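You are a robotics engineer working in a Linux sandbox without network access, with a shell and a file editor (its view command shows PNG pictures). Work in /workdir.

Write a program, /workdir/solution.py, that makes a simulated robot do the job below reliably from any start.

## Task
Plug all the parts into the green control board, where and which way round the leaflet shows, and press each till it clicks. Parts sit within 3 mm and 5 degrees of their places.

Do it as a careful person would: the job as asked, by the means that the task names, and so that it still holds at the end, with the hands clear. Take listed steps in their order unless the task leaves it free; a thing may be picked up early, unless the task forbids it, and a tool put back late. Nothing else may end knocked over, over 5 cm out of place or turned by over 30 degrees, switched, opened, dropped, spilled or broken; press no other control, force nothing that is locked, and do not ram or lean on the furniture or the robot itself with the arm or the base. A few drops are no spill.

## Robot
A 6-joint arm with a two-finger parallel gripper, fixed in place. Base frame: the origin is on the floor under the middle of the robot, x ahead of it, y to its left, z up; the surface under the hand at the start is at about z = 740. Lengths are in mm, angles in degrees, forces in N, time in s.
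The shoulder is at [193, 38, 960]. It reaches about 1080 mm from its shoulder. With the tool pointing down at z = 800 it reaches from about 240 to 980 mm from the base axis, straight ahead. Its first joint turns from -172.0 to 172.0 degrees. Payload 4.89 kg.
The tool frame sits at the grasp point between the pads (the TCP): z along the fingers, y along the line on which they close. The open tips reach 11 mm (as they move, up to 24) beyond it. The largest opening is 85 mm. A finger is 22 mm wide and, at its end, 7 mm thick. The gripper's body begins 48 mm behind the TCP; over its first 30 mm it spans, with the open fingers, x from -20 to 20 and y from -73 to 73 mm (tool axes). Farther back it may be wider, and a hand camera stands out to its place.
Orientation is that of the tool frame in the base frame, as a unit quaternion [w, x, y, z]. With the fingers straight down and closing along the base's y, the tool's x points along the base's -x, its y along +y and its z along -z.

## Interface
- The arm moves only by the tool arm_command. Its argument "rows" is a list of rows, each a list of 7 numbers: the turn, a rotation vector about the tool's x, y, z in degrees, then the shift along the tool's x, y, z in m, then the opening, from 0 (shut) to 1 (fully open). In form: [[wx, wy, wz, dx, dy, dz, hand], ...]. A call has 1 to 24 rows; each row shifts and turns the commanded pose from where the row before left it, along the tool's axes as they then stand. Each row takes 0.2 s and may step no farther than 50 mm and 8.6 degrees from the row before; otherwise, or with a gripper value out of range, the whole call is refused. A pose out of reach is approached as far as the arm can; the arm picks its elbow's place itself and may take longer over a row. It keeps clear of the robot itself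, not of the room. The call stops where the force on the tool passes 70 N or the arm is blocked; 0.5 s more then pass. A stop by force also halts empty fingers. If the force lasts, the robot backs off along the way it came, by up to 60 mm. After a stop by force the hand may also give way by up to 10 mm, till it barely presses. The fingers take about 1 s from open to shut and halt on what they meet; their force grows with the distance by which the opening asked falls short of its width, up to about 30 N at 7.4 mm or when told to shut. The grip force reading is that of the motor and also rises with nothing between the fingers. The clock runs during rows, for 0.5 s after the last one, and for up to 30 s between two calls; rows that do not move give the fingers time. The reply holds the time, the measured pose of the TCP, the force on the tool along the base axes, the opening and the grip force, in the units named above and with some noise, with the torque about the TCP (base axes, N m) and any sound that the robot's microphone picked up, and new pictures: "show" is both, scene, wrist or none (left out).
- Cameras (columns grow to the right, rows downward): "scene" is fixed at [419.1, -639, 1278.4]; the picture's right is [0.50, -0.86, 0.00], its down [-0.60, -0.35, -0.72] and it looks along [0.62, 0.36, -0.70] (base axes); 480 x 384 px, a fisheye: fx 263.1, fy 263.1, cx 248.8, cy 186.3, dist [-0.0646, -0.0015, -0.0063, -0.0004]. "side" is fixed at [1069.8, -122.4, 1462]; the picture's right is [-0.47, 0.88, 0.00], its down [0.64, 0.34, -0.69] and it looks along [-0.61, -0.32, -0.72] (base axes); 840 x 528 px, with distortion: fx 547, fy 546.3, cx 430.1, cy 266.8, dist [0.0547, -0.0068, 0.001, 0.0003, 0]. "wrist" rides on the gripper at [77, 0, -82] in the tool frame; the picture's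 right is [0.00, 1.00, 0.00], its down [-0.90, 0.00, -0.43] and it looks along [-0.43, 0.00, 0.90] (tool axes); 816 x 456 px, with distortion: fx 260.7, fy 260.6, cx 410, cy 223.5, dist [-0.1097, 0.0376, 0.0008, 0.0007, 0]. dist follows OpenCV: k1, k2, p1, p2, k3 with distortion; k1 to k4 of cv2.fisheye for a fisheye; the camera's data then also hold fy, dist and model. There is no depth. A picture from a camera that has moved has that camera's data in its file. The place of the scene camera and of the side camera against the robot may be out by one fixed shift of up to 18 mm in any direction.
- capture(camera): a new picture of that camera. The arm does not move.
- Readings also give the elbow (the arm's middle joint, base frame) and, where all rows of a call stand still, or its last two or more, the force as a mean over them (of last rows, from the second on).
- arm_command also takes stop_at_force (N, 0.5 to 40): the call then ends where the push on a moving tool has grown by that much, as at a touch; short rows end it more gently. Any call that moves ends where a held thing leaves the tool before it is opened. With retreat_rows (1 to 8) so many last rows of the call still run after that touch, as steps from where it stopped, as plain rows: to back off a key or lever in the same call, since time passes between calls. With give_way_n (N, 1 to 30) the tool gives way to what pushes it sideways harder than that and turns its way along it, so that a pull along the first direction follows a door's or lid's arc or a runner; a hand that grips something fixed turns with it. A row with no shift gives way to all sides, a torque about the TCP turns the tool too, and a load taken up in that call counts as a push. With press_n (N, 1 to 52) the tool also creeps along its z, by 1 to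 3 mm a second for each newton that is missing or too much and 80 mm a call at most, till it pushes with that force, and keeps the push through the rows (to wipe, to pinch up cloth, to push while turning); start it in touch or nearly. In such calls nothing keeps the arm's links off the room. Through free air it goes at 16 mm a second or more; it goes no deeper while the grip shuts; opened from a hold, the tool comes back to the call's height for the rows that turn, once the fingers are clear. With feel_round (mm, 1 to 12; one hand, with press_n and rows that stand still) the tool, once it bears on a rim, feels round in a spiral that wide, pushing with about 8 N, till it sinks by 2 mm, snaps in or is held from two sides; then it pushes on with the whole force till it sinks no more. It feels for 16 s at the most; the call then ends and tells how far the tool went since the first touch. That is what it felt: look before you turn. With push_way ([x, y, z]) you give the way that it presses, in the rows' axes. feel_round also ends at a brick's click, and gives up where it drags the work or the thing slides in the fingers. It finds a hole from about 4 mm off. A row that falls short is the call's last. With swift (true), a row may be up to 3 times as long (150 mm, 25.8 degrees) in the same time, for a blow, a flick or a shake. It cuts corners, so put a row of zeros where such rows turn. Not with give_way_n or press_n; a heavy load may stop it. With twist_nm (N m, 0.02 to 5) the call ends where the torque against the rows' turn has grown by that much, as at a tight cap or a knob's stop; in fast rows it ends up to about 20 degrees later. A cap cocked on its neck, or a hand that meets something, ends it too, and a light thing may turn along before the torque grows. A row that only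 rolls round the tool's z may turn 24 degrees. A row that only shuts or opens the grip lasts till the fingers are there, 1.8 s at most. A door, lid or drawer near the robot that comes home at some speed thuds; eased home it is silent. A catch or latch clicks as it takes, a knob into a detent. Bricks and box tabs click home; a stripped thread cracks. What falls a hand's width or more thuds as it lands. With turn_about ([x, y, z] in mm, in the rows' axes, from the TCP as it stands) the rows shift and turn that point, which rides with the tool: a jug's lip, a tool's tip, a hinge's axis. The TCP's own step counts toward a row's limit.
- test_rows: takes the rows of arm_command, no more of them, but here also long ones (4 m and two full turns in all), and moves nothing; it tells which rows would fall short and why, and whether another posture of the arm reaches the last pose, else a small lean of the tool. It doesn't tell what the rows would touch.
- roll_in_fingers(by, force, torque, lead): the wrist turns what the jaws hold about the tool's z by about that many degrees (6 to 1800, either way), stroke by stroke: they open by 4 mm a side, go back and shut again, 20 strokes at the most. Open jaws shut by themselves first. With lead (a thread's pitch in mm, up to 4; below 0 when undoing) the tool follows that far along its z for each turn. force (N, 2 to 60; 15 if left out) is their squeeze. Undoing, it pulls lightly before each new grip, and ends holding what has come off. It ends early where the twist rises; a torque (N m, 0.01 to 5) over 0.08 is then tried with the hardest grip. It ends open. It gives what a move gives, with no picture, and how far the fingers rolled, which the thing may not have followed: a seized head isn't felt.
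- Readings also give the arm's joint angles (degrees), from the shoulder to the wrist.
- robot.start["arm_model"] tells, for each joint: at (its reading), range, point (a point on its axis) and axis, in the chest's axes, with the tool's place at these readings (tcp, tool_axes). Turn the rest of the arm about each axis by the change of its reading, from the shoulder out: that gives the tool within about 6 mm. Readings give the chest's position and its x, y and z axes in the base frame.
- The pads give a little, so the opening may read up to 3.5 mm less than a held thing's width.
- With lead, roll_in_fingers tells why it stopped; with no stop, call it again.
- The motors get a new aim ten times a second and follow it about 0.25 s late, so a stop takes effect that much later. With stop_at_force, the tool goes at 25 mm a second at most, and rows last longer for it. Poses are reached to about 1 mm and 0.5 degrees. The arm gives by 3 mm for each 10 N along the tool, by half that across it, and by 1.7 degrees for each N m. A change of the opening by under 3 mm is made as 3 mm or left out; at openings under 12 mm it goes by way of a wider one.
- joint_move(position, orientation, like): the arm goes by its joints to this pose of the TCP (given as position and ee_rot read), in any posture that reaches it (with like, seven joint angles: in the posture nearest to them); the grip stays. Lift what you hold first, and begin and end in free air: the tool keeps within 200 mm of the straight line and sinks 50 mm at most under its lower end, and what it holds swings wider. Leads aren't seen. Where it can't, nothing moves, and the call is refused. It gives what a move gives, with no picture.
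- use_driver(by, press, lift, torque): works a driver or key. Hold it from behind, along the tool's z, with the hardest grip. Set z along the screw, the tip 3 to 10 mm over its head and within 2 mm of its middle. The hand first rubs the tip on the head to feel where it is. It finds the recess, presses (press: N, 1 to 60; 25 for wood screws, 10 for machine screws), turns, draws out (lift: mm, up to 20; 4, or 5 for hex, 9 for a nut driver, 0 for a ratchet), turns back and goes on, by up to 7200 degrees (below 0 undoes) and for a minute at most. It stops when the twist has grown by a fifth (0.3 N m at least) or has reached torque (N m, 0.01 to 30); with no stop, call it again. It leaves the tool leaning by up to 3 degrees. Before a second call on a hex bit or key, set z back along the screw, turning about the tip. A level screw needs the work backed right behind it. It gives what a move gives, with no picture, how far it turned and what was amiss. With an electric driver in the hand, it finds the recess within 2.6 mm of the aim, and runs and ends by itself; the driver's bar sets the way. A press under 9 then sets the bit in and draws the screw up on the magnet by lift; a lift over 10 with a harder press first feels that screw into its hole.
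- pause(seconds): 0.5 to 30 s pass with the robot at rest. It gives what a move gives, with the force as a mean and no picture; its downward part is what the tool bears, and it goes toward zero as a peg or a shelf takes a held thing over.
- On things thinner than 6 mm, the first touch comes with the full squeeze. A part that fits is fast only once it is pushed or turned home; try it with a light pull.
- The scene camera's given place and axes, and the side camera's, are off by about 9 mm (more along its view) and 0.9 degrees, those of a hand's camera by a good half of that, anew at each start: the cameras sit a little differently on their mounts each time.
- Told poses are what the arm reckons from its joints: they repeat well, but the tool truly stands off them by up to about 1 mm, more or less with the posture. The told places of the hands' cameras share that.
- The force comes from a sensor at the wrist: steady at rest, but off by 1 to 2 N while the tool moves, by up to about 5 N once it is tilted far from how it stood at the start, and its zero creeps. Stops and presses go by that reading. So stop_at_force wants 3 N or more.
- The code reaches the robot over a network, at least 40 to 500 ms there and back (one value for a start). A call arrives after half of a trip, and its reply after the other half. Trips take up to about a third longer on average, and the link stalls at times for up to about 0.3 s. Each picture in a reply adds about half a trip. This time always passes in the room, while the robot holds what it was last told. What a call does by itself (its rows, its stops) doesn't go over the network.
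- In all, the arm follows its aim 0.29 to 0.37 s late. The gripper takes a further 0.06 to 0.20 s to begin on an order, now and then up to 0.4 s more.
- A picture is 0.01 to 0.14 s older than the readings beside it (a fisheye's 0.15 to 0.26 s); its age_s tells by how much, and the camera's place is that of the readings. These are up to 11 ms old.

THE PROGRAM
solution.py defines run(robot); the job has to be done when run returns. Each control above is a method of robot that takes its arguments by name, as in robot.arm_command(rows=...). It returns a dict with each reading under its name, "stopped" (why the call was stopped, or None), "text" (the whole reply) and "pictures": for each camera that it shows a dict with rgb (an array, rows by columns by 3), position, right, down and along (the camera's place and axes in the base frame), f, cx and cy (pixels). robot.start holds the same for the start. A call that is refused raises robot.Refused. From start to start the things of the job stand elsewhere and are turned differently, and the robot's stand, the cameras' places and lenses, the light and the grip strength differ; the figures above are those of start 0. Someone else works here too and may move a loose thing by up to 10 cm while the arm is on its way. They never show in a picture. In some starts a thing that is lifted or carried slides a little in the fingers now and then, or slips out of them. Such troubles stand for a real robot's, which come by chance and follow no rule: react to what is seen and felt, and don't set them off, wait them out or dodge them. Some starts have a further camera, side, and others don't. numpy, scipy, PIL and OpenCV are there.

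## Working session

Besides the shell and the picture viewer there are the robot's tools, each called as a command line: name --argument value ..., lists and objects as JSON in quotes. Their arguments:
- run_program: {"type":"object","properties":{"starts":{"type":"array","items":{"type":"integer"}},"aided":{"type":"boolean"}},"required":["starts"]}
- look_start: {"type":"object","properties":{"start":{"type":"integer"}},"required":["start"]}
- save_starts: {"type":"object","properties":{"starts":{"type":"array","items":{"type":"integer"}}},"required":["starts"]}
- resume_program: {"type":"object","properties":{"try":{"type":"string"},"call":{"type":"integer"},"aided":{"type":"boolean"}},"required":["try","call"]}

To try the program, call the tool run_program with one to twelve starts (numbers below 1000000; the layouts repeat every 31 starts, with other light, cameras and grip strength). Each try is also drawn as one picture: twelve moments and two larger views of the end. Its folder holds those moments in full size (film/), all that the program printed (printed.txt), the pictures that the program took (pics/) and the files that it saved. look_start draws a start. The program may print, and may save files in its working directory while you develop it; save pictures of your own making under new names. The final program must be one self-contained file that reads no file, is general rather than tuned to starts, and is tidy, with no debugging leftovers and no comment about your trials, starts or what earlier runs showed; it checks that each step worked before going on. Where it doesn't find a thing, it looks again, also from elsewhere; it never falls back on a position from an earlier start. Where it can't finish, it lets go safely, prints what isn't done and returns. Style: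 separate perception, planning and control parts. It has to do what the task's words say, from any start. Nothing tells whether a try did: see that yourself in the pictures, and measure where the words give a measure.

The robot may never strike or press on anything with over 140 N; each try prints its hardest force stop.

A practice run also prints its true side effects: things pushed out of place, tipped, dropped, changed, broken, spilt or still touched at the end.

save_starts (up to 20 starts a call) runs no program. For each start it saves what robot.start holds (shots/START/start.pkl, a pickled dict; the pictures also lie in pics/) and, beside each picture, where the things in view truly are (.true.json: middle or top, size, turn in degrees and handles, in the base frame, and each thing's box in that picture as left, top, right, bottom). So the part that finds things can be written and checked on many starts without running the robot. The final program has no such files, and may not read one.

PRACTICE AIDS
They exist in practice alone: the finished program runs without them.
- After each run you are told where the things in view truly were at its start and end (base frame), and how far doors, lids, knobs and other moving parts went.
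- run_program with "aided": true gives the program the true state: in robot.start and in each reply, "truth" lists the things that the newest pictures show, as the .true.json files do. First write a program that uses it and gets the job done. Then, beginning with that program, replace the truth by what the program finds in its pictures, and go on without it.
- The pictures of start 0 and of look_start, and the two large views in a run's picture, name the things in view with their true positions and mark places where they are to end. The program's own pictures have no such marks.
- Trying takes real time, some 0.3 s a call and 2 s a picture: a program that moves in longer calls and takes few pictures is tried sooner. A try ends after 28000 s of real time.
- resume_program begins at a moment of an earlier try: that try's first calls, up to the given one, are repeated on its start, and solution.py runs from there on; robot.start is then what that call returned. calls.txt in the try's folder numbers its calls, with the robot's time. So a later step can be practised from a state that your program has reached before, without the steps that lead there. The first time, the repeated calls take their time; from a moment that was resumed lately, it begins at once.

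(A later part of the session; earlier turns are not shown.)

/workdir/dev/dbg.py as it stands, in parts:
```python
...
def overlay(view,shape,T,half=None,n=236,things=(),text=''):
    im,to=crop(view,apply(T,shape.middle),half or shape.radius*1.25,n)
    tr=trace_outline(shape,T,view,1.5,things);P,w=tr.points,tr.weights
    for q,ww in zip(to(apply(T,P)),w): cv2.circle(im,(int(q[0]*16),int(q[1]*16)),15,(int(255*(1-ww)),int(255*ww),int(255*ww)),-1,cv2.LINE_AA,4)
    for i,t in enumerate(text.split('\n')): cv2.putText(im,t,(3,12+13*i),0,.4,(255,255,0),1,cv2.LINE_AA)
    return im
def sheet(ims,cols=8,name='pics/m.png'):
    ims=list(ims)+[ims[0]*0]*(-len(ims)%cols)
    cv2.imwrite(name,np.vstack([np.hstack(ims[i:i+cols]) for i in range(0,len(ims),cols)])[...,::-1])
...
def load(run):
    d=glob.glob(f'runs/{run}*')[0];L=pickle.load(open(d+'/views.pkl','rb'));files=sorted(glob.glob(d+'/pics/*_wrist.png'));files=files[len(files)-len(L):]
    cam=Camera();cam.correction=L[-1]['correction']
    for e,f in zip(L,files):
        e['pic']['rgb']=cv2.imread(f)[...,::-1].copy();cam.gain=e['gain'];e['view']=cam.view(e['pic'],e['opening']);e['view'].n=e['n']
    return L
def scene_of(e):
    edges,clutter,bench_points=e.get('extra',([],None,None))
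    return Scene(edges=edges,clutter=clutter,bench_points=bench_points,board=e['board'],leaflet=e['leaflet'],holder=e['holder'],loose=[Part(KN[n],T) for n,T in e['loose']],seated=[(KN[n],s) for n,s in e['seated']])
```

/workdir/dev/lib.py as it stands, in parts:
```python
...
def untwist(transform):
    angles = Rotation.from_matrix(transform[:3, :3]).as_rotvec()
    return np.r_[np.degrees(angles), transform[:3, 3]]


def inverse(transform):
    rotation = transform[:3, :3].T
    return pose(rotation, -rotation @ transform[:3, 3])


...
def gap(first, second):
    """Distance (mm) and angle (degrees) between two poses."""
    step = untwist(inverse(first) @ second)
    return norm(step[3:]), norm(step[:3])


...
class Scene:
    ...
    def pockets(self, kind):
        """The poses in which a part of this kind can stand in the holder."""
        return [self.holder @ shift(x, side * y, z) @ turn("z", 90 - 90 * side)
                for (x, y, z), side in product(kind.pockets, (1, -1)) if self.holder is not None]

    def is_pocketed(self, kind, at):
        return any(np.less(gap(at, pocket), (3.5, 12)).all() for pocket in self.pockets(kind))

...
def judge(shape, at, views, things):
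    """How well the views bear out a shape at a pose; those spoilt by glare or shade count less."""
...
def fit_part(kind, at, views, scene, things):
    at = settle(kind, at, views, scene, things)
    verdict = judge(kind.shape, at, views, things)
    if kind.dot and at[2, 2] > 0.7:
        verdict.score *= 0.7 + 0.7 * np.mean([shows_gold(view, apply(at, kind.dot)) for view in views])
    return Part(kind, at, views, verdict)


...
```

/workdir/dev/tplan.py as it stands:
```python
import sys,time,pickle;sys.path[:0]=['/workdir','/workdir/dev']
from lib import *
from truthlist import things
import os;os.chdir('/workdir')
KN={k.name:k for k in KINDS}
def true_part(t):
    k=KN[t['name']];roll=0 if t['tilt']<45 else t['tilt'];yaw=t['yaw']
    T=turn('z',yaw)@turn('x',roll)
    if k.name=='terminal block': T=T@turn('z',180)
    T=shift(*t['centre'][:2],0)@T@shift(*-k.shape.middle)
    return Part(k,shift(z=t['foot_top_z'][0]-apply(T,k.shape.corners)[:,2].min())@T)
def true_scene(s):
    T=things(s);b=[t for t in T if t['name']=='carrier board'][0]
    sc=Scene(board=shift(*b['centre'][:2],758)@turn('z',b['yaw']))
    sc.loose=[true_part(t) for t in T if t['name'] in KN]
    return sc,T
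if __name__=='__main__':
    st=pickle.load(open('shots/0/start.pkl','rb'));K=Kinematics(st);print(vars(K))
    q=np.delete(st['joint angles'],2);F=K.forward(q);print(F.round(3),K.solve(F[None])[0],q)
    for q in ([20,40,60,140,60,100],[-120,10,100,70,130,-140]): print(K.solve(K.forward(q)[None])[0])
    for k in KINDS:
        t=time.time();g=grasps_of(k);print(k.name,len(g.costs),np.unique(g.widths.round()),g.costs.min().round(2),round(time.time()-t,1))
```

```bash
cd /workdir && cat src/d_planning.py
```

```text
# ======================================================================================
# Planning: what the arm can reach, how to grasp and regrasp, and which way to go
# ======================================================================================

HOVER = 36.0             # the hand comes and goes straight over this height
MAX_LEAN = 67.0          # of the tool from the vertical
TIP_ROOM = 0.5           # the least room under the fingertips; more at a socket
NUDGE = 28.0             # a part that can't be grasped is pushed this far
REGRASP_COST = 5.0
SLACK = {"source": 3.0, "bench": 3.0, "pocket": 3.0, "socket": 2.0}  # of each open finger


class Kinematics:
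    """The six-joint arm with its elbow up, measured from the robot's own model of it."""

    def __init__(self, start):
        model = start["arm_model"]
        points = np.array(model["point"]) + start["chest position"]
        axes = np.array(model["axis"])
        self.base = points[0]
        self.upper = norm(np.cross(points[3] - points[1], axes[1]))
        self.fore = norm(np.cross(points[4] - points[3], axes[1]))
        self.aside = (points[5] - points[0]) @ axes[1]
        self.wrist = norm(np.cross(points[6] - points[5], axes[6]))
        self.tool = (np.add(model["tcp"], start["chest position"]) - points[5]) @ axes[6]
        self.limits = np.delete(model["range"], 2, 0) + (6, -6)
        self.limits[2, 0], self.limits[4] = 12, (24, 156)  # clear of the singular postures

    def solve(self, tools, leeway=0.0):
        """Joint angles (NaN out of reach) and the centres of balls that cover wrist and forearm."""
        x, z = tools[:, :3, 0], tools[:, :3, 2]
        centre = tools[:, :3, 3] - self.tool * z - self.base
        swing = np.arctan2(centre[:, 1], centre[:, 0]) - np.arcsin(
            np.minimum(self.aside / norm(centre[:, :2], axis=1), 1))
        ahead = np.c_[np.cos(swing), np.sin(swing), 0 * swing]
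        left = np.cross(UP, ahead)
        link = unit(np.cross(z, left))
        pitch = np.arctan2(-link[:, 2], (link * ahead).sum(1))
        end = centre - self.wrist * link - self.aside * left
        reach, height = (end * ahead).sum(1), end[:, 2]
        bend = np.arccos(np.clip((reach ** 2 + height ** 2 - self.upper ** 2 - self.fore ** 2)
                                 / (2 * self.upper * self.fore), -1, 1))
        lift = np.arctan2(reach, height) - np.arctan2(self.fore * np.sin(bend),
                                                      self.upper + self.fore * np.cos(bend))
        joints = np.degrees(np.c_[swing, lift, bend, lift + bend - pitch,
                                  np.arccos(np.clip((z * left).sum(1), -1, 1)),
                                  np.arctan2((x * np.cross(link, z)).sum(1), -(x * link).sum(1))])
        beyond = (joints < self.limits[:, 0] - leeway) | (joints > self.limits[:, 1] + leeway)
        inward = np.minimum(reach + 80, norm(tools[:, :2, 3] - self.base[:2], axis=1)) < 280 - 5 * leeway
        joints[beyond.any(1) | inward] = np.nan
        elbow = self.upper * (np.sin(lift)[:, None] * ahead + np.cos(lift)[:, None] * UP)
        balls = [centre + 55 * z, centre, centre - 25 * z, centre - 50 * link,
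                 centre - (self.wrist + 20) * link, end + 70 * left, end - 15 * left,
                 0.8 * end + 0.2 * elbow, 0.6 * end + 0.4 * elbow]
        return joints, np.stack(balls, 1) + self.base

    @staticmethod
    def strain(joints):
        """A cost: high where the arm is nearly straight, or close to a joint's end or to itself."""
        swing, _, bend, first, second, roll = joints.T
        excess = [-swing - 98, first - 228, second + 12 * np.abs(np.sin(np.radians(roll))) - 152]
        return (14 / bend) ** 2 + (roll / 175) ** 12 + (np.maximum(excess, 0) ** 2).sum(0) / 5

    def forward(self, joints):
        swing, lift, bend, first, second, roll = joints.T
        return (shift(*self.base) @ turn("z", swing) @ turn("y", lift) @ shift(z=self.upper)
                @ turn("y", bend) @ shift(0, self.aside, self.fore) @ turn("y", -first)
                @ shift(self.wrist) @ turn("x", 90 - second) @ turn("y", 180) @ turn("z", roll)
                @ shift(z=self.tool))


class Relief:
    """The height of the obstacles over each spot of the bench."""

    def __init__(self, frame, cell, reach, solids=(), points=np.zeros((0, 3))):
        self.to_grid = np.diag([1 / cell, 1 / cell, 1, 1]) @ shift(reach, reach) @ inverse(frame)
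        self.cell = cell
        heights = np.zeros((int(2 * reach / cell),) * 2, np.float32)
        x, y, z = np.clip(apply(self.to_grid, points), 0, len(heights) - 1).T
        heights[np.int32(y + 0.5), np.int32(x + 0.5)] = z
        for corners in sorted((apply(self.to_grid, solid.corners) for solid in solids),
                              key=lambda corners: corners[:, 2].max()):
            outline = cv2.convexHull(np.int32(corners[:, :2] * 16))
            cv2.fillConvexPoly(heights, outline, float(corners[:, 2].max()), shift=4)
        self.grown = {0: heights}

    def clearances(self, tools, points, margin):
        """For each tool pose, the heights of its points over all that is within margin of them."""
        if margin not in self.grown:
            size = 2 * int(round(margin / self.cell)) + 1
            self.grown[margin] = cv2.dilate(
                self.grown[0], cv2.getStructuringElement(cv2.MORPH_ELLIPSE, (size, size)))
        heights = self.grown[margin]
        placed = spread(np.float32(self.to_grid @ tools), np.float32(points))
        cells = np.clip(placed[..., :2] + 0.5, 0, len(heights) - 1).astype(np.int32)
        return placed[..., 2] - heights[cells[..., 1], cells[..., 0]]

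    def clearance(self, tools, points, margin):
        return self.clearances(tools, points, margin).min(1)

    def arm_is_clear(self, balls):
        return self.clearance(np.eye(4)[None], balls, 52) > 54


@cache
def finger_points(opening, slack):
    """Points on both fingers' lower ends, at this opening and with slack more on each side."""
    points = [Shape(finger(width)[:2], spacing=3.5).edge_samples[0]
              for width in (opening, min(opening + 2 * slack, FULL_OPENING))]
    points = np.vstack([points[0][points[0][:, 1] < opening / 2 + 1], finger(opening)[0].corners,
                        points[1][points[1][:, 1] > opening / 2 + slack + 1]])
    return np.vstack([points, points * (1, -1, 1)])


@cache
def body_points(opening):
    """Points on the rest of the hand."""
    links = finger(opening)[2:]
    solids = [*links, *[link.moved(turn("z", 180)) for link in links], *PALM, CAMERA_BODY]
    return np.vstack([solid.corners for solid in solids]
                     + [Shape([CAMERA_BODY], spacing=9).edge_samples[0]])


def open_width(width, role):
    """How far the fingers open round a part. To less than 14 mm they don't go directly."""
    return max(width + 2 * SLACK[role], 14.0)


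def hover_over(tool, height=HOVER):
    """The tool drawn back upward, in the plane of its pads."""
    closing = tool[:3, 1]
    return shift(*height * unit(UP - closing[2] * closing)) @ tool


# ---- grasps ----

@dataclass
class Grasps:
    """Ways to hold one kind of part."""

    tools: np.ndarray        # tool poses in the part's frame
    widths: np.ndarray
    costs: np.ndarray        # high for small patches of contact, far from the part's middle
    press_costs: np.ndarray  # high where pressing the part home would turn it in the fingers

    def __getitem__(self, chosen):
        return Grasps(*[values[chosen] for values in vars(self).values()])


class Faces:
    """What two pads that close along one of a part's axes can touch of it."""

    STEP = 0.7

    def __init__(self, kind, axis):
        self.kind, self.closing = kind, np.eye(3)[axis]
        shape = kind.shape
        ranges = [np.arange(low + 0.3, high, self.STEP) for low, high in zip(shape.low, shape.high)]
        ranges[axis] = [0.0]
        points = np.array(list(product(*ranges)))
        depths = []
        for side in (1, -1):
            source = shape.middle + 4000 * side * self.closing
            depths.append(source @ self.closing * side - shape.cast(source, unit(points - source))[0])
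        solid = np.isfinite(depths).all(0)
        self.points, self.depths = points[solid], np.array(depths)[:, solid]

    def hold(self, tip, approach):
        """Width, middle along the closing axis, cost and press cost of pads that end at tip."""
        offsets = self.points - tip
        covered = ((np.abs(offsets @ np.cross(self.closing, approach)) < PAD_WIDTH / 2 - 0.7)
                   & (offsets @ approach < -0.7) & (offsets @ approach > -PAD_LENGTH))
        if not covered.any():
            return None
        depths = self.depths[:, covered]
        outer = depths.max(1)
        patches = [self.points[covered][touching] for touching in depths > outer[:, None] - 0.45]
        low = np.max([patch.min(0) for patch in patches], 0) - 1.6
        high = np.min([patch.max(0) for patch in patches], 0) + 1.6
        patch = min((patch[((patch > low) & (patch < high)).all(1)] for patch in patches), key=len)
        if len(patch) * self.STEP ** 2 < 8 or (outer < self.depths.max(1) - 1.0).any():
            return None
        centre, size = patch.mean(0), np.sqrt(patch.var(0).sum())
        lever = np.cross(centre - self.kind.mass_centre, self.closing)
        bite = ((tip - patch) @ approach).max()
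        cost = (3.2 / size) ** 2 + (norm(lever) / 9) ** 2 + (3.2 / bite) ** 4
        overhang = np.cross(centre, self.closing)[2]
        return outer.sum(), (outer[0] - outer[1]) / 2, cost, (overhang / size) ** 2 + 0.5 * cost


def tip_places(kind, approach, across):
    """Where the pads may end: on a grid round the part's middle, or just over what it rests on."""
    centre = kind.mass_centre
    tips = [centre + depth * approach + aside * across
            for aside, depth in product((-9, -4.5, 0, 4.5, 9), np.arange(-6.4, 10, 1.3))]
    for rest, _ in kind.steady_rests:
        up = rest[2, :3]
        along = np.cross(up, np.cross(approach, across))
        if norm(along) > 0.999 and angle_between(approach, -up) < MAX_LEAN:
            height = TIP_ROOM + 0.1 + PAD_WIDTH / 2 * abs(across @ up) - apply(rest, centre)[2]
            tips += [centre + height * up + step * along for step in np.arange(-18, 18.1, 0.9)]
    return tips


@cache
def grasps_of(kind):
    found = []
    for axis in (0, 2) if kind.symmetry > 2 else (0, 1, 2):
        faces = Faces(kind, axis)
        closing = faces.closing
        for pitch in np.arange(0, 360, 5.0):
            approach = Rotation.from_rotvec(np.radians(pitch) * closing).apply(np.roll(closing, 1))
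            across = np.cross(closing, approach)
            for tip in tip_places(kind, approach, across):
                tip = tip - (tip @ closing) * closing
                held = faces.hold(tip, approach)
                if held is None or held[2] > 5:
                    continue
                width, offset, cost, press_cost = held
                cost += ((tip - kind.mass_centre) @ across / 12) ** 2
                tool = pose(np.c_[across, closing, approach],
                            tip + offset * closing - fingertip(width) * approach)
                found += [(side, width, cost, press_cost) for side in (tool, tool @ turn("z", 180))]
    return Grasps(*map(np.array, zip(*found)))


@dataclass(eq=False)
class Station:
    """A pose at which a part lies, or at which it may be put."""

    pose: np.ndarray
    role: str                # "source", "bench", "pocket" or "socket"
    cost: float = 0.0
    seat: tuple = None       # of a socket


class Planner:
    """Plans the handling of one part, in one state of the scene."""

    def __init__(self, kinematics, scene, kind, without=None):
        self.kinematics, self.scene, self.kind = kinematics, scene, kind
        solids = scene.obstacles(without)
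        self.fine = Relief(scene.bench, 0.5, WORK_RADIUS + 40, solids)
        self.coarse = Relief(scene.bench, 4.0, 900, solids)
        self.clutter = Relief(scene.bench, 1.0, WORK_RADIUS + 40, points=scene.clutter)

    def costs(self, tools, widths, role, thorough=True):
        """What it costs to stand at each of these tool poses; inf where the arm can't."""
        costs = np.full(len(tools), np.inf)
        lean = angle_between(tools[:, :3, 2], -UP)
        tips = (tools[:, 2, 3] + fingertip(widths) * tools[:, 2, 2]
                - np.abs(tools[:, 2, 0]) * PAD_WIDTH / 2 - self.scene.bench[2, 3])
        index = np.flatnonzero((lean < MAX_LEAN) & (tips > TIP_ROOM))
        joints, balls = self.kinematics.solve(tools[index])
        above, _ = self.kinematics.solve(shift(z=HOVER + 10) @ tools[index])
        fits = np.isfinite(joints + above).all(1) & self.coarse.arm_is_clear(balls)
        fits &= self.coarse.clearance(tools[index], CAMERA_BODY.corners, 4) > 6
        index, joints = index[fits], joints[fits]
        camera_low = np.maximum(-tools[index, 2, 0], 0)
        costs[index] = (lean[index] / 50) ** 2 + 3 * camera_low ** 4 + Kinematics.strain(joints)
        openings = np.ceil(widths[index] * 2) / 2
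        for opening in np.unique(openings) if thorough else ():
            chosen = index[openings == opening]
            slack = (open_width(opening, role) - opening) / 2 if role else 0.0
            fingers = finger_points(opening, slack)
            body = self.coarse.clearance(tools[chosen], body_points(opening + 2 * slack), 8)
            tight = self.fine.clearance(tools[chosen], fingers, 0.5)
            roomy = self.fine.clearance(tools[chosen], fingers, 3)
            tangled = self.clutter.clearances(tools[chosen], fingers, 2) < 0
            room = TIP_ROOM + (0.6 if role == "socket" else -0.15)
            costs[chosen] += np.where((body > 5) & (tight > room), 0, np.inf)
            costs[chosen] += (1.5 * (roomy < room) + 0.7 / np.maximum(tight, 1) + 4 / np.maximum(body, 5)
                              + np.sqrt(tangled.sum(1)) * 2)
        return costs

    def options(self, station, grasps, thorough=True):
        """For each grasp, its least cost at the station and the part's pose for that."""
        poses = np.array([station.pose @ twin for twin in self.kind.twins])
        costs = np.array([self.costs(at @ grasps.tools, grasps.widths, station.role, thorough)
                          for at in poses])
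        if station.role == "socket":
            costs += grasps.press_costs
        return costs.min(0), poses[costs.argmin(0)]

    def first_leg(self, first_grasps, first_costs, goals):
        """The cheapest way to begin toward a goal, with regrasps on the way where it takes them.

        Returns the index of the first grasp and the station to go to, or None.
        """
        arrive = np.array([self.options(goal, first_grasps)[0] + goal.cost for goal in goals])
        total = first_costs + arrive
        if total.min() < first_costs.min() + REGRASP_COST + 3:
            chosen, grasp = np.unravel_index(total.argmin(), total.shape)
            return grasp, goals[chosen]
        grasps, stations = grasps_of(self.kind), goals + self.stops()
        is_goal = np.arange(len(stations)) < len(goals)
        extra = np.array([station.cost for station in stations])
        arrive, onward = (np.array([self.options(s, held, s in goals)[0] for s in stations])
                          for held in (first_grasps, grasps))
        checked = is_goal.copy()
        while True:
            remaining, following = np.where(is_goal, extra, np.inf), np.full(len(stations), -1)
            for _ in range(3):
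                holding = onward + remaining[:, None]
                leaving = onward + grasps.costs + holding.min(0)
                better = ~is_goal & (leaving.min(1) + REGRASP_COST + extra < remaining)
                following[better] = holding.argmin(0)[leaving.argmin(1)][better]
                remaining[better] = (leaving.min(1) + REGRASP_COST + extra)[better]
            total = first_costs + arrive + remaining[:, None]
            chosen, grasp = np.unravel_index(total.argmin(), total.shape)
            if not np.isfinite(total[chosen, grasp]):
                return None
            chain = [chosen]
            while following[chain[-1]] >= 0:
                chain.append(following[chain[-1]])
            if checked[chain].all():
                return grasp, stations[chosen]
            for index in np.array(chain)[~checked[chain]]:
                arrive[index] = self.options(stations[index], first_grasps)[0]
                onward[index] = self.options(stations[index], grasps)[0]
                checked[index] = True

    def plan_pick(self, part, goals):
        """A grasp (one of Grasps), the tool's pose for it and where to take the part; or None."""
        grasps = grasps_of(self.kind)
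        costs, poses = self.options(Station(part.pose, "source"), grasps)
        for tried in self.scene.tried:
            steps = inverse(tried) @ poses @ grasps.tools
            alike = np.maximum(np.abs(steps[:, 1, 1]) + steps[:, 2, 2] - 1, 0) ** 8
            costs += 1.5 * alike * (norm(steps[:, :3, 3], axis=1) < 25)
        usable = np.flatnonzero(np.isfinite(costs))
        if not goals or not len(usable):
            return None
        leg = self.first_leg(grasps[usable], (costs + grasps.costs)[usable], goals)
        if leg is None:
            return None
        best = usable[leg[0]]
        return grasps[[best]], poses[best] @ grasps.tools[best], self.plan_put(grasps[[best]], [leg[1]])

    def plan_put(self, grasp, stations):
        """The best of the stations for a part that is held so, turned to suit the hand; or None."""
        best, least = None, np.inf
        for station in stations:
            (cost,), (at,) = self.options(station, grasp)
            if cost + station.cost < least:
                best, least = replace(station, pose=at), cost + station.cost
        return best

    def plan_put_away(self, grasp):
        """A place on the bench for a part that is held so; if need be, one where it tips over."""
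        spots, in_tool = self.free_spots(), inverse(grasp.tools[0])
        lowest = max(apply(in_tool, self.kind.shape.corners)[:, 2].max(), fingertip(grasp.widths[0]) + 1)
        upright = [Station(spot @ turn("z", yaw) @ turn("y", 180) @ shift(z=-lowest) @ in_tool, "bench", 20)
                   for spot, yaw in product(spots, range(0, 360, 45))]
        return self.plan_put(grasp, self.rests_at(spots) + upright)

    def plan_press(self, at):
        """The pose in which the shut fingertips stand just over the part's top, or None."""
        leans = [turn(axis, degrees) for axis in "xy" for degrees in range(-40, 41, 10)]
        tools = np.array([at @ turn("z", yaw) @ turn("y", 180) @ lean
                          for yaw in range(0, 360, 90) for lean in leans])
        pad = finger(0.0)[0].corners
        tips = spread(tools, np.vstack([pad, pad * (1, -1, 1)]))
        lowest = tips[..., 2:] < tips[..., 2:].min(1, keepdims=True) + 1
        top = apply(at, (self.kind.shape.high[2] + 2) * UP)
        tools[:, :3, 3] += top - (tips * lowest).sum(1) / lowest.sum(1)
        costs = self.costs(shift(z=-10) @ tools, np.zeros(len(tools)), None)
        return tools[costs.argmin()] if np.isfinite(costs.min()) else None

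    def plan_nudge(self, part):
        """The poses between which the shut fingertips push the part toward more room, or None."""
        def astray(point):
            return norm((self.scene.bench_points - point)[:, :2], axis=1).min()

        outline = apply(part.pose, self.kind.shape.edge_samples[0])
        sunk = min(self.fine.clearance(np.eye(4)[None], outline, 0)[0], 0)
        best, least = None, np.inf
        for bearing, lean in product(range(0, 360, 15), (0, 20, -20, 40, -40)):
            frame = shift(*part.middle[:2]) @ turn("z", bearing)
            way = frame[:3, 0]
            path = np.array([shift(*way * NUDGE * share) for share in (0.25, 0.5, 0.75, 1.0, 1.3)])
            if (self.fine.clearance(path, outline, 0).min() < sunk - 1.5
                    or astray(part.middle + NUDGE * way) > max(astray(part.middle), 12)):
                continue
            crowding = sum((self.coarse.clearances(path[3:4], outline * (1, 1, 0) + self.scene.bench[2, 3] * UP, margin)
                            < -0.5).mean() for margin in (4, 12, 24))
            ahead = apply(inverse(frame), outline)
            ahead = ahead[np.abs(ahead[:, 1]) < 8]
            for yaw in (0, 90, 180, 270):
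                hand = turn("y", lean) @ turn("z", yaw) @ turn("y", 180) @ shift(z=-fingertip(0))
                front = apply(hand, finger_points(0.0, 0.0))
                front = front[front[:, 2] < 15, 0].max()
                tools = np.array([frame @ shift(ahead[:, 0].min() - front + step) @ hand
                                  for step in np.linspace(-4, NUDGE, 9)])
                tools[:, 2, 3] += 1.5 - self.fine.clearance(tools, finger_points(0.0, 0.0), 1.5).min()
                bite = ahead[:, 2].max() - lowest_tip(tools[0], 0)
                if bite > 2.5:
                    cost = self.costs(tools[::4], np.zeros(3), None).max() + 5 * crowding + 12 / bite
                    if cost < least:
                        best, least = tools[[0, -1]], cost
        return best

    def sockets(self):
        return [Station(self.scene.board @ shift(*seat), "socket", 3.0 * rank, seat)
                for rank, seat in enumerate(self.scene.free_seats(self.kind))]

    def free_spots(self, count=3, avoid=None):
        """Frames on the bench with room all round, well within the arm's reach."""
        points = self.scene.bench_points
        frames = np.array([shift(*point) for point in points])
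        room = sum((relief.clearance(frames, np.zeros((1, 3)), margin) > -0.5) * 1.0
                   for relief, margin in ((self.coarse, 48), (self.coarse, 64), (self.coarse, 88),
                                          (self.clutter, 25), (self.clutter, 35)))
        worth = room - (norm(points[:, :2] - self.kinematics.base[:2], axis=1) / 200 - 3.2) ** 2
        worth[self.coarse.clearance(frames, np.zeros((1, 3)), 32) < -0.5] = -np.inf
        if avoid is not None:
            worth[norm(points - avoid, axis=1) < 130] = -np.inf
        spots = []
        while len(spots) < count and np.isfinite(worth.max()):
            spots.append(frames[worth.argmax()])
            worth[norm(points - points[worth.argmax()], axis=1) < 110] = -np.inf
        return spots

    def rests_at(self, spots):
        """The steady ways to set the part down at these spots."""
        yaws = np.arange(0, 360 if self.kind.symmetry <= 2 else 1, 30)
        return [Station(spot @ turn("z", yaw) @ rest, "bench", 25 / tipping + 0.3 * rank)
                for rank, spot in enumerate(spots)
                for (rest, tipping), yaw in product(self.kind.steady_rests, yaws)]

    def stops(self):
        """Where the part can be put down for a new grasp: on the bench, or in the holder."""
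        foot = self.kind.shape.corners * (1, 1, 0)
        return self.rests_at(self.free_spots(2)) + [
            Station(at, "pocket", 2.0) for at in self.scene.pockets(self.kind)
            if self.fine.clearance(at[None], foot, 3)[0] > -12]


# ---- viewpoints and routes ----

class Navigator:
    """Finds poses and ways in free air, for the hand at one opening with what it carries."""

    def __init__(self, kinematics, scene, opening, load=np.zeros((0, 3))):
        self.kinematics = kinematics
        unknown = LEAFLET_TOP + 10 if scene.leaflet is None else 24
        blanket = box(3000, 3000, 0, unknown, "table").moved(scene.bench)
        self.relief = Relief(scene.bench, 4.0, 900, scene.obstacles() + [blanket])
        opening = float(np.ceil(opening))
        self.points = np.vstack([finger_points(opening, 0.0)[::3], body_points(opening), load])

    def survey(self, tools, leeway=0.0):
        """For each tool pose: the joint angles, and the hand's clearance; -inf where the arm can't."""
        joints, balls = self.kinematics.solve(tools, leeway)
        possible = np.isfinite(joints).all(1) & self.relief.arm_is_clear(balls)
        clearance = np.full(len(tools), -np.inf)
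        clearance[possible] = self.relief.clearance(tools[possible], self.points, 8)
        return joints, clearance

    def viewpoint(self, target, distance, current, earlier=()):
        """A tool pose nearby from which the camera sees the target, and not as the earlier views."""
        tilt, azimuth, roll = np.array([(0, 0, roll) for roll in range(0, 360, 15)] + list(
            product((12, 24, 36, 48, 60), range(0, 360, 30), range(0, 360, 20)))).T
        aims = shift(*target) @ turn("z", azimuth) @ turn("y", tilt) @ turn("z", roll - azimuth)
        scales = (1.0, 1.2, 1.5, 2.0)
        cameras = np.vstack([aims @ shift(z=distance * scale) @ turn("x", 180 - 15) for scale in scales])
        tools = cameras @ inverse(CAMERA)
        joints, clearance = self.survey(tools)
        here = self.kinematics.solve(current[None], 10)[0]
        costs = (np.tile((tilt / 30) ** 2, len(scales)) + np.repeat(scales, len(tilt)) * 6
                 + np.nan_to_num(np.abs(joints - here).max(1)) / 120 + 2 * Kinematics.strain(joints))
        for view in earlier:
            sights = angle_between(cameras[:, :3, 3] - target, view.origin - target)
            sides = angle_between(cameras[:, :3, 0], view.pose[:3, 0])
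            costs += 3 * np.exp(-(sights / 30) ** 2) + 1.5 * np.exp(-(sides / 50) ** 2)
        costs[clearance < 15] = np.inf
        return tools[costs.argmin()] if np.isfinite(costs.min()) else None

    def risen(self, tool):
        """The tool raised straight up until it is free to go sideways, or as far as it gets."""
        tools = np.array([shift(z=height) @ tool for height in range(0, 330, 5)])
        joints, clearance = self.survey(tools, 4)
        reachable = np.logical_and.accumulate(np.isfinite(joints).all(1))
        return tools[np.where(reachable, np.minimum(clearance, 6), -np.inf).argmax()]

    def route(self, start, goal):
        """Closely spaced tool poses from over the start to over the goal, or None."""
        ends = np.array([self.risen(start), self.risen(goal)])
        joints, clearance = self.survey(ends, 5)
        if not np.isfinite(joints).all():
            return None
        shares = np.linspace(0, 1, 121)[:, None]
        bump = np.sin(np.pi * shares) ** 0.7
        wanted = min(5, clearance.min() - 1) + min(12, gap(*ends)[0] / 15) * bump[:, 0] ** 2
        postures = joints[0] + shares * (joints[1] - joints[0])
        for lift, straight in product((0, 15, 35, 70, 120, 200, 300), (True, False)):
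            if straight:
                tools = self.kinematics.forward(postures)
                tools[:, :3, 3] = (1 - shares) * ends[0, :3, 3] + shares * ends[1, :3, 3] + lift * bump * UP
            else:
                tools = self.kinematics.forward(postures - lift / 12 * bump * (0, 1, 0, 1, 0, 0))
            angles, clearance = self.survey(tools, 5)
            if (clearance > wanted).all() and np.abs(np.diff(angles, axis=0)).max() < 8:
                return tools
        return None
```

```bash
cd /workdir && cat dev/dbg.py dev/spy.py dev/m_all.py dev/t14.py dev/pr.sh; ls runs/021_start54 | head -30
```

```text
import sys,time,pickle,os,json;sys.path[:0]=['/workdir','/workdir/dev'];os.chdir('/workdir')
from lib import *
from tplan import true_part,true_scene,KN,things as truth_things
np.set_printoptions(precision=2,suppress=True,linewidth=160)
def crop(view,P,half,n):
    P=np.array(P,float);al=unit(P-view.origin);r=view.pose[:3,0];r=unit(r-al*(r@al));d=np.cross(al,r)
    g=(np.arange(n)+.5-n/2)*2*half/n;u,v=np.meshgrid(g,g)
    im,seen=view.sample(P+u[...,None]*r+v[...,None]*d);im[~seen]*=(1,.6,.6)
    im=((im.clip(0,255)/255.)**.75*255).astype(np.uint8)
    def to(Q):
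        e=Q-view.origin;e=e/(e@al)[:,None]*norm(P-view.origin)
        return np.c_[e@r,e@d]*n/2/half+n/2-.5
    return im,to
def overlay(view,shape,T,half=None,n=236,things=(),text=''):
    im,to=crop(view,apply(T,shape.middle),half or shape.radius*1.25,n)
    tr=trace_outline(shape,T,view,1.5,things);P,w=tr.points,tr.weights
    for q,ww in zip(to(apply(T,P)),w): cv2.circle(im,(int(q[0]*16),int(q[1]*16)),15,(int(255*(1-ww)),int(255*ww),int(255*ww)),-1,cv2.LINE_AA,4)
    for i,t in enumerate(text.split('\n')): cv2.putText(im,t,(3,12+13*i),0,.4,(255,255,0),1,cv2.LINE_AA)
    return im
def sheet(ims,cols=8,name='pics/m.png'):
    ims=list(ims)+[ims[0]*0]*(-len(ims)%cols)
    cv2.imwrite(name,np.vstack([np.hstack(ims[i:i+cols]) for i in range(0,len(ims),cols)])[...,::-1])
import glob
def load(run):
    d=glob.glob(f'runs/{run}*')[0];L=pickle.load(open(d+'/views.pkl','rb'));files=sorted(glob.glob(d+'/pics/*_wrist.png'));files=files[len(files)-len(L):]
    cam=Camera();cam.correction=L[-1]['correction']
    for e,f in zip(L,files):
        e['pic']['rgb']=cv2.imread(f)[...,::-1].copy();cam.gain=e['gain'];e['view']=cam.view(e['pic'],e['opening']);e['view'].n=e['n']
    return L
def scene_of(e):
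    edges,clutter,bench_points=e.get('extra',([],None,None))
    return Scene(edges=edges,clutter=clutter,bench_points=bench_points,board=e['board'],leaflet=e['leaflet'],holder=e['holder'],loose=[Part(KN[n],T) for n,T in e['loose']],seated=[(KN[n],s) for n,s in e['seated']])


# ---------------- development only ----------------
import pickle, time, sys, traceback
np.set_printoptions(precision=2, suppress=True, linewidth=200)
LOG = []
T0 = time.process_time()
class Spy:
    def __init__(s, robot): s._r = robot; s.start = robot.start; s.Refused = robot.Refused; s.n = 0; s.truth = robot.start.get('truth')
    def arm_command(s, **k):
        r = s._r.arm_command(**k); s.n += 1
        if r.get('pictures'): s.truth = r.get('truth')
        opts = {a: b for a, b in k.items() if a not in ('rows', 'push_way')}
        if (r['stopped'] and 'as was asked' not in r['stopped']) or r.get('heard') or k.get('press_n', 0) > 1:
            print(f"   #{s.n} t{r['time_s']} {opts} heard={r.get('heard')} went={r.get('the tool went since the first touch')} F={r['force']} w={r['grip_width']} :: {str(r['stopped'])[:100]}")
        return r
_view = Scout.view
def view(self):
    pic = {}
    orig = self.arm.picture
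    def picture():
        pic['p'] = orig(); return pic['p']
    self.arm.picture = picture
    try: v = _view(self)
    finally: del self.arm.picture
    sc = self.scene; v.n = self.arm.robot.n
    LOG.append(dict(n=v.n, who=[f.name for f in traceback.extract_stack()[-5:-1]], pic={k: x for k, x in pic['p'].items() if k != 'rgb'}, opening=self.arm.opening,
                    correction=self.camera.correction.copy(), gain=self.camera.gain.copy(), board=sc.board, leaflet=sc.leaflet, holder=sc.holder,
                    loose=[(p.kind.name, p.pose) for p in sc.loose], seated=[(k.name, s) for k, s in sc.seated], extra=(sc.edges, sc.clutter, sc.bench_points),
                    hold=None if self.arm.hold is None else (self.arm.hold.kind.name, self.arm.hold.in_tool), truth=self.arm.robot.truth,
                    offset=self.arm.offset.copy(), miss=untwist(inverse(self.arm.aim) @ self.arm.tool), time=self.arm.reading['time_s']))
    if self.arm.hold is not None and self.arm.robot.truth:
        h = self.arm.hold; mid = apply(v.tool @ h.in_tool, h.kind.shape.middle)
        c = [t for t in self.arm.robot.truth if t['name'] == h.kind.name and 'centre' in t]
        if c:
            t = min(c, key=lambda t: norm(t['centre'] - mid)); T = v.tool @ h.in_tool
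            print(f'  v{len(LOG) - 1} TRUE-held d(tool)', (t['centre'] - mid) @ v.tool[:3, :3], 'tilt', t.get('tilt'), f'vs {angle_between(T[:3, 2], UP):.1f} yaw', t.get('yaw'), f'vs {heading(T[:3, 0]):.1f}')
    return v
Scout.view = view
def dump(scene=None):
    import resource; print('mem MB', resource.getrusage(resource.RUSAGE_SELF).ru_maxrss // 1024)
    pickle.dump(LOG, open('views.pkl', 'wb'))
    print('cpu', round(time.process_time() - T0))
def note(*a):
    def f(x):
        if isinstance(x, Verdict): return f'[ev {x.evidence:.0f} c {x.colour:.2f} o {x.outline:.2f} q {x.quality:.2f} s {x.score:.0f}]'
        if isinstance(x, float): return f'{x:.2f}'
        return str(x)
    print(f'  v{len(LOG) - 1}', *map(f, a))
_fit = Fitter.fit
def fit(self, kind):
    print('==', kind.name, 'call', self.arm.robot.n, 't', self.arm.reading['time_s'], 'loose', len(self.scene.loose), 'cpu', round(time.process_time() - T0))
    if not _fit(self, kind): raise SystemExit
    return True
Fitter.fit = fit
_run = run
def run(robot):
    try: _run(Spy(robot))
    except SystemExit: print('GAVE UP')
    finally:
        print(' ' * 3000)
        dump(); print('DONE', len(LOG[-1]['seated']))
from dbg import *
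L=load('016_start58')
k=KN['distance sensor']
for first,conf,new in ((80,None,(81,82)),(83,83,(84,85)),(95,None,(96,97)),(98,98,(99,100)),(101,101,(102,103)),(104,104,(105,106))):
    e=L[new[0]];sc=scene_of(e);part=[p for p in sc.loose if p.kind is k][0]
    things=sc.things(part)
    for views in ([L[i]['view'] for i in new],)+(([L[i]['view'] for i in (conf,*new)],) if conf else ()):
        best=fit_part(k,part.pose,views[-3:],sc,things)
        pk=sc.is_pocketed(k,best.pose)
        rival=identify(part.middle,views,[k],sc,part,True)
        b=polish(likeliest([best,rival]),sc,things)
        print(new,len(views),'prior',pk,best.verdict,'\n     best up',b.pose[2,:3],sc.is_pocketed(k,b.pose),b.verdict)
#!/bin/sh
# compact log
sed -e 's/; the commanded pose is now.*//' -e "s/{'press_n': /P/; s/'feel_round': /f/; s/stopped in row [0-9]*: //; s/it sank and bears again, or is held from two sides/sank/" $1 | grep -v "^\.\?\s*$" | cut -c1-170
calls.txt
film
film.png
pics
printed.txt
solution.py
views.pkl
```

```bash
cd /workdir && dev/pr.sh runs/021_start54/printed.txt | sed -n '/== distance sensor/,$p' | head -120
```

```text
== distance sensor call 543 t 1209.5 loose 3 cpu 173
  v107 study distance sensor [ev 3978 c 0.80 o 0.76 q 0.61 s 4059] up [ 0.  1. -0.] moved 0.63 False
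  v107 plan distance sensor pocket [44.99] [0.73] [1.58] lean 30.00 then 60.03 tips 2.18
  v108 confirm [ 0.    0.    0.   -0.19  0.   -0.22] [ev 2237 c 0.67 o 0.74 q 0.49 s 2205]
  v108 touch 2.18 None
  v108 grip 44.90 44.99 [2.2, -1.3, 3.4] [ 0.02 -0.19 -0.37 -0.04  0.14 -1.08]
   #560 t1248.7 {} heard=None went=None F=[1.0, -3.8, 0.5] w=22.0 :: the held thing left the tool
distance sensor: the part has slipped out of the fingers
  v110 board [ 0.18  0.11 -0.52  0.  ] 2
  v110 found distance sensor [ 669.67 -429.65  748.44] [ev 2882 c 0.71 o 0.72 q 0.52 s 2843]
  v112 study distance sensor [ev 3070 c 0.69 o 0.78 q 0.54 s 2959] up [ 0.17  0.99 -0.02] moved 2.14 False
  v112 plan distance sensor bench [44.99] [0.8] [1.81] lean 16.69 then 15.00 tips 5.10
  v113 confirm [-0.44  0.13  0.56 -0.2   0.13  0.03] [ev 2737 c 0.76 o 0.74 q 0.56 s 3094]
  v113 touch 4.96 None
  v113 grip 44.90 44.99 [1.4, -1.2, 1.1] [ 0.13 -0.13  0.06  0.03  0.14 -0.27]
  v115 in hand 0.00 [0. 0. 0.] 0.44826332 down [ 0.26 -0.    0.97]
  v115 set down bench 0.21
  v117 study distance sensor [ev 3793 c 0.80 o 0.73 q 0.59 s 3969] up [-0.  1. -0.] moved 0.45 False
  v117 plan distance sensor socket [44.99] [1.25] [1.48] lean 65.00 then 25.00 tips 3.16
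  v118 confirm [-0.    0.66 -0.   -0.24  0.   -0.05] [ev 2778 c 0.59 o 0.65 q 0.38 s 1960]
  v118 touch 3.16 None
  v118 grip 44.90 44.99 [2.3, 3.3, 2.6] [-0.03  0.12  0.06  0.12 -0.36  0.13]
   #605 t1338.9 {} heard=None went=None F=[1.0, 3.2, 2.2] w=22.4 :: the held thing left the tool
distance sensor: the part has slipped out of the fingers
  v120 board [-0.16  0.21  0.25  0.  ] 7
  v124 found distance sensor [ 687.92 -326.48  746.81] [ev 3004 c 0.85 o 0.69 q 0.58 s 1892]
  v126 study distance sensor [ev 3521 c 0.74 o 0.69 q 0.51 s 3317] up [ 0.  1. -0.] moved 0.27 False
  v126 plan distance sensor pocket [44.99] [0.73] [1.58] lean 30.00 then 60.03 tips 2.18
  v127 confirm [-0.   -0.35  0.    0.11  0.   -0.65] [ev 2262 c 0.68 o 0.74 q 0.50 s 2203]
  v127 touch 2.18 None
  v127 grip 44.90 44.99 [1.9, -1.7, 1.3] [-0.32  0.11  0.    0.18 -0.12 -0.16]
  v129 in hand 0.00 [0. 0. 0.] 0.7515733 down [-0.87  0.    0.5 ]
  v129 holder [0.01 0.02 0.01 0.22 0.23 0.02]
  v129 enter [-0.72  0.27  4.14]
   #642 t1416.2 P10.0} heard=None went=None F=[0.8, -3.5, 9.8] w=44.9 :: None
  v131 study distance sensor [ev 246 c 0.72 o 0.58 q 0.42 s 182] up [-0.02 -0.11 -0.99] moved 24.54 False
  v131 plan distance sensor bench [44.99] [1.75] [4.73] lean 61.55 then 35.00 tips 4.26
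  v132 confirm [ 0.37 -0.29  0.05  0.    0.03  0.62] [ev -356 c 0.32 o 0.05 q 0.02 s 0]
distance sensor: the part isn't where it was seen
  v134 study distance sensor [ev 198 c 0.73 o 0.58 q 0.42 s 155] up [-0.05 -0.11 -0.99] moved 5.81 False
  v134 plan distance sensor bench [44.99] [1.72] [4.73] lean 61.26 then 35.00 tips 8.89
  v135 confirm [-0.28  0.06 -0.09  0.02 -0.07 -0.18] [ev -342 c 0.39 o 0.09 q 0.03 s 0]
distance sensor: the part isn't where it was seen
  v137 study distance sensor [ev 227 c 0.73 o 0.71 q 0.51 s 119] up [ 0.92 -0.1   0.38] moved 29.68 False
  v137 plan distance sensor socket [13.85] [0.6] [0.23] lean 38.08 then 30.00 tips 18.50
  v138 confirm [ 3.68 -1.28 -2.13 -0.58  1.54 -0.16] [ev 292 c 0.71 o 0.60 q 0.43 s 244]
  v138 touch 18.00 None
  v138 grip 13.70 13.85 [2.5, -0.7, 2.3] [ 0.14 -0.19 -0.1  -0.21  0.11  0.04]
  v140 in hand 0.00 [0. 0. 0.] 0.47055763 down [ 0.5  -0.    0.86]
  v140 board [ 0.02  0.06 -0.22  0.  ] 5
  v140 pressed distance sensor False part in seat frame [-0.22  0.08  0.2  -0.27 -0.67 15.23]
  v141 in hand 0.00 [0. 0. 0.] 0.47981933 down [0.5  0.01 0.87]
  v141 board [-0.02 -0.1   0.1   0.  ] 5
  v141 pressed distance sensor False part in seat frame [ 0.24 -0.04 -0.26  0.09  0.82 15.41]
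  v142 in hand 0.00 [0. 0. 0.] 0.47262526 down [ 0.5  -0.    0.86]
  v142 board [0.03 0.04 0.02 0.  ] 6
  v142 pressed distance sensor False part in seat frame [-0.22  0.08  0.19 -0.41 -0.6  15.13]
distance sensor: the part doesn't go into its socket
  v143 in hand 0.00 [0. 0. 0.] 0.5893128 down [-0.  0.  1.]
  v143 set down bench 6.34
While freeing the hand: something is in the way where the part was to be set down
  v144 in hand 0.00 [0. 0. 0.] 0.56653035 down [0.01 0.   1.  ]
  v144 set down bench 6.55
While freeing the hand: something is in the way where the part was to be set down
  v145 in hand 0.00 [0. 0. 0.] 0.57420474 down [ 0. -0.  1.]
  v145 set down bench 6.39
While freeing the hand: something is in the way where the part was to be set down
  v146 in hand 0.00 [0. 0. 0.] 0.5715727 down [-0.01 -0.    1.  ]
  v146 set down bench 6.35
While freeing the hand: something is in the way where the part was to be set down
  v147 board [0. 0. 0. 0.] 0
  v148 refind [-0.04  0.35  0.11  0.  ] 8
  v179 board [0. 0. 0. 0.] 0
  v180 refind [ 0.01 -0.12  0.04  0.  ] 10
  v212 study speed knob [ev 1432 c 0.75 o 0.77 q 0.58 s 1447] up [0. 0. 1.] moved 0.68 False
  v214 study buzzer [ev -791 c 0.36 o 0.16 q 0.06 s 0] up [-0.95  0.31  0.  ] moved 2.02 False
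  v215 board [0. 0. 0. 0.] 0
  v216 refind [ 0.01 -0.2   0.05  0.  ] 11
  v247 board [0. 0. 0. 0.] 0
  v248 refind [-0.01  0.19 -0.19  0.  ] 9
   #949 t2241.4 {} heard=None went=None F=[0.9, 2.0, 2.1] w=0.0 :: the held thing left the tool
distance sensor: it wasn't found
GAVE UP
mem MB 933
cpu 354
DONE 11
```

```bash
cd /workdir && cat > dev/t20.py <<'E'
from dbg import *
L=load('021_start54')
k=KN['distance sensor']
ims=[]
e=L[130];sc=scene_of(e);part=[p for p in sc.loose if p.kind is k][0]
things=sc.things(part)
print('prior gaps',[gap(part.pose,p) for p in sc.pockets(k)])
print([untwist(inverse(p)@part.pose) for p in sc.pockets(k)])
views=[L[130]['view'],L[131]['view']]
best=fit_part(k,part.pose,views,sc,things)
print(best.verdict,sc.is_pocketed(k,best.pose),[untwist(inverse(p)@best.pose) for p in sc.pockets(k)])
for i in (129,130,131,132,133,134,136,137):
    v=L[i]['view']
    ims.append(overlay(v,k.shape,part.pose,half=45,n=300,things=things,text=str(i)))
    print(i,[judge(k.shape,p,[v],things) for p in sc.pockets(k)])
sheet(ims,4)
E
python3 dev/t20.py
```

```text
prior gaps [(np.float64(3.5421921979190802), np.float64(179.71201630704616)), (np.float64(0.9998499025541746), np.float64(0.6657313667065025))]
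[array([  0.11,  -0.93, 179.71,  -0.87,   3.42,  -0.26]), array([-0.6 , -0.07, -0.29,  0.87, -0.42, -0.26])]
Verdict(evidence=np.float64(297.18815396704014), colour=np.float64(0.3348011143673811), outline=np.float64(0.07571505173196254), score=np.float64(59.6790150795198)) True [array([   0.46,    0.74, -178.77,   -2.33,    3.58,   -0.2 ]), array([-0.48,  0.29,  1.23,  2.33, -0.58, -0.2 ])]
129 [Verdict(evidence=np.float64(340.7724914550781), colour=np.float64(0.5911753177642822), outline=np.float64(0.10734848949747852), score=np.float64(79.31184281020444)), Verdict(evidence=np.float64(-458.65716552734375), colour=np.float64(0.3726639747619629), outline=np.float64(0.04919753846653277), score=np.float64(0.18678401056467744))]
130 [Verdict(evidence=np.float64(206.03991699218747), colour=np.float64(0.2939258813858032), outline=np.float64(0.02541927496477543), score=np.float64(35.63324011838059)), Verdict(evidence=np.float64(196.99261474609375), colour=np.float64(0.30007538199424744), outline=np.float64(0.041476538592877005), score=np.float64(35.81302169944392))]
131 [Verdict(evidence=np.float64(475.45513916015625), colour=np.float64(0.38570421934127813), outline=np.float64(0.0316428585687484), score=np.float64(85.10235447068331)), Verdict(evidence=np.float64(353.8400573730469), colour=np.float64(0.36228254437446594), outline=np.float64(0.023086059967147726), score=np.float64(61.91987238396177))]
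132 [Verdict(evidence=np.float64(-1039.4859619140625), colour=np.float64(0.6231251358985901), outline=np.float64(0.1271668194306698), score=np.float64(0.2818185991670586)), Verdict(evidence=np.float64(-1828.8367919921877), colour=np.float64(0.3536624610424042), outline=np.float64(0.09508261219219981), score=np.float64(0.2271688635086983))]
133 [Verdict(evidence=np.float64(-496.7883605957031), colour=np.float64(0.7750036120414734), outline=np.float64(0.047456574088201885), score=np.float64(0.20253694765573726)), Verdict(evidence=np.float64(-517.4736938476562), colour=np.float64(0.780231773853302), outline=np.float64(0.047591434509216476), score=np.float64(0.19904615173633664))]
134 [Verdict(evidence=np.float64(-1379.2882080078125), colour=np.float64(0.4572873711585999), outline=np.float64(0.016106437782270788), score=np.float64(0.17181372272585685)), Verdict(evidence=np.float64(-754.8094482421875), colour=np.float64(0.6471816897392273), outline=np.float64(0.011463431005962976), score=np.float64(0.16909869675615774))]
136 [Verdict(evidence=np.float64(244.06108093261716), colour=np.float64(0.35033106803894043), outline=np.float64(0.05117321510761541), score=np.float64(47.14606761891212)), Verdict(evidence=np.float64(15.7413911819458), colour=np.float64(0.19713617861270905), outline=np.float64(0.056722251000465206), score=np.float64(2.780699540985249))]
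137 [Verdict(evidence=np.float64(20.298847198486328), colour=np.float64(0.32371583580970764), outline=np.float64(0.07646258814399179), score=np.float64(4.041369858089143)), Verdict(evidence=np.float64(40.20458984375), colour=np.float64(0.3233308494091034), outline=np.float64(0.06719952547543567), score=np.float64(7.644391502298265))]
```

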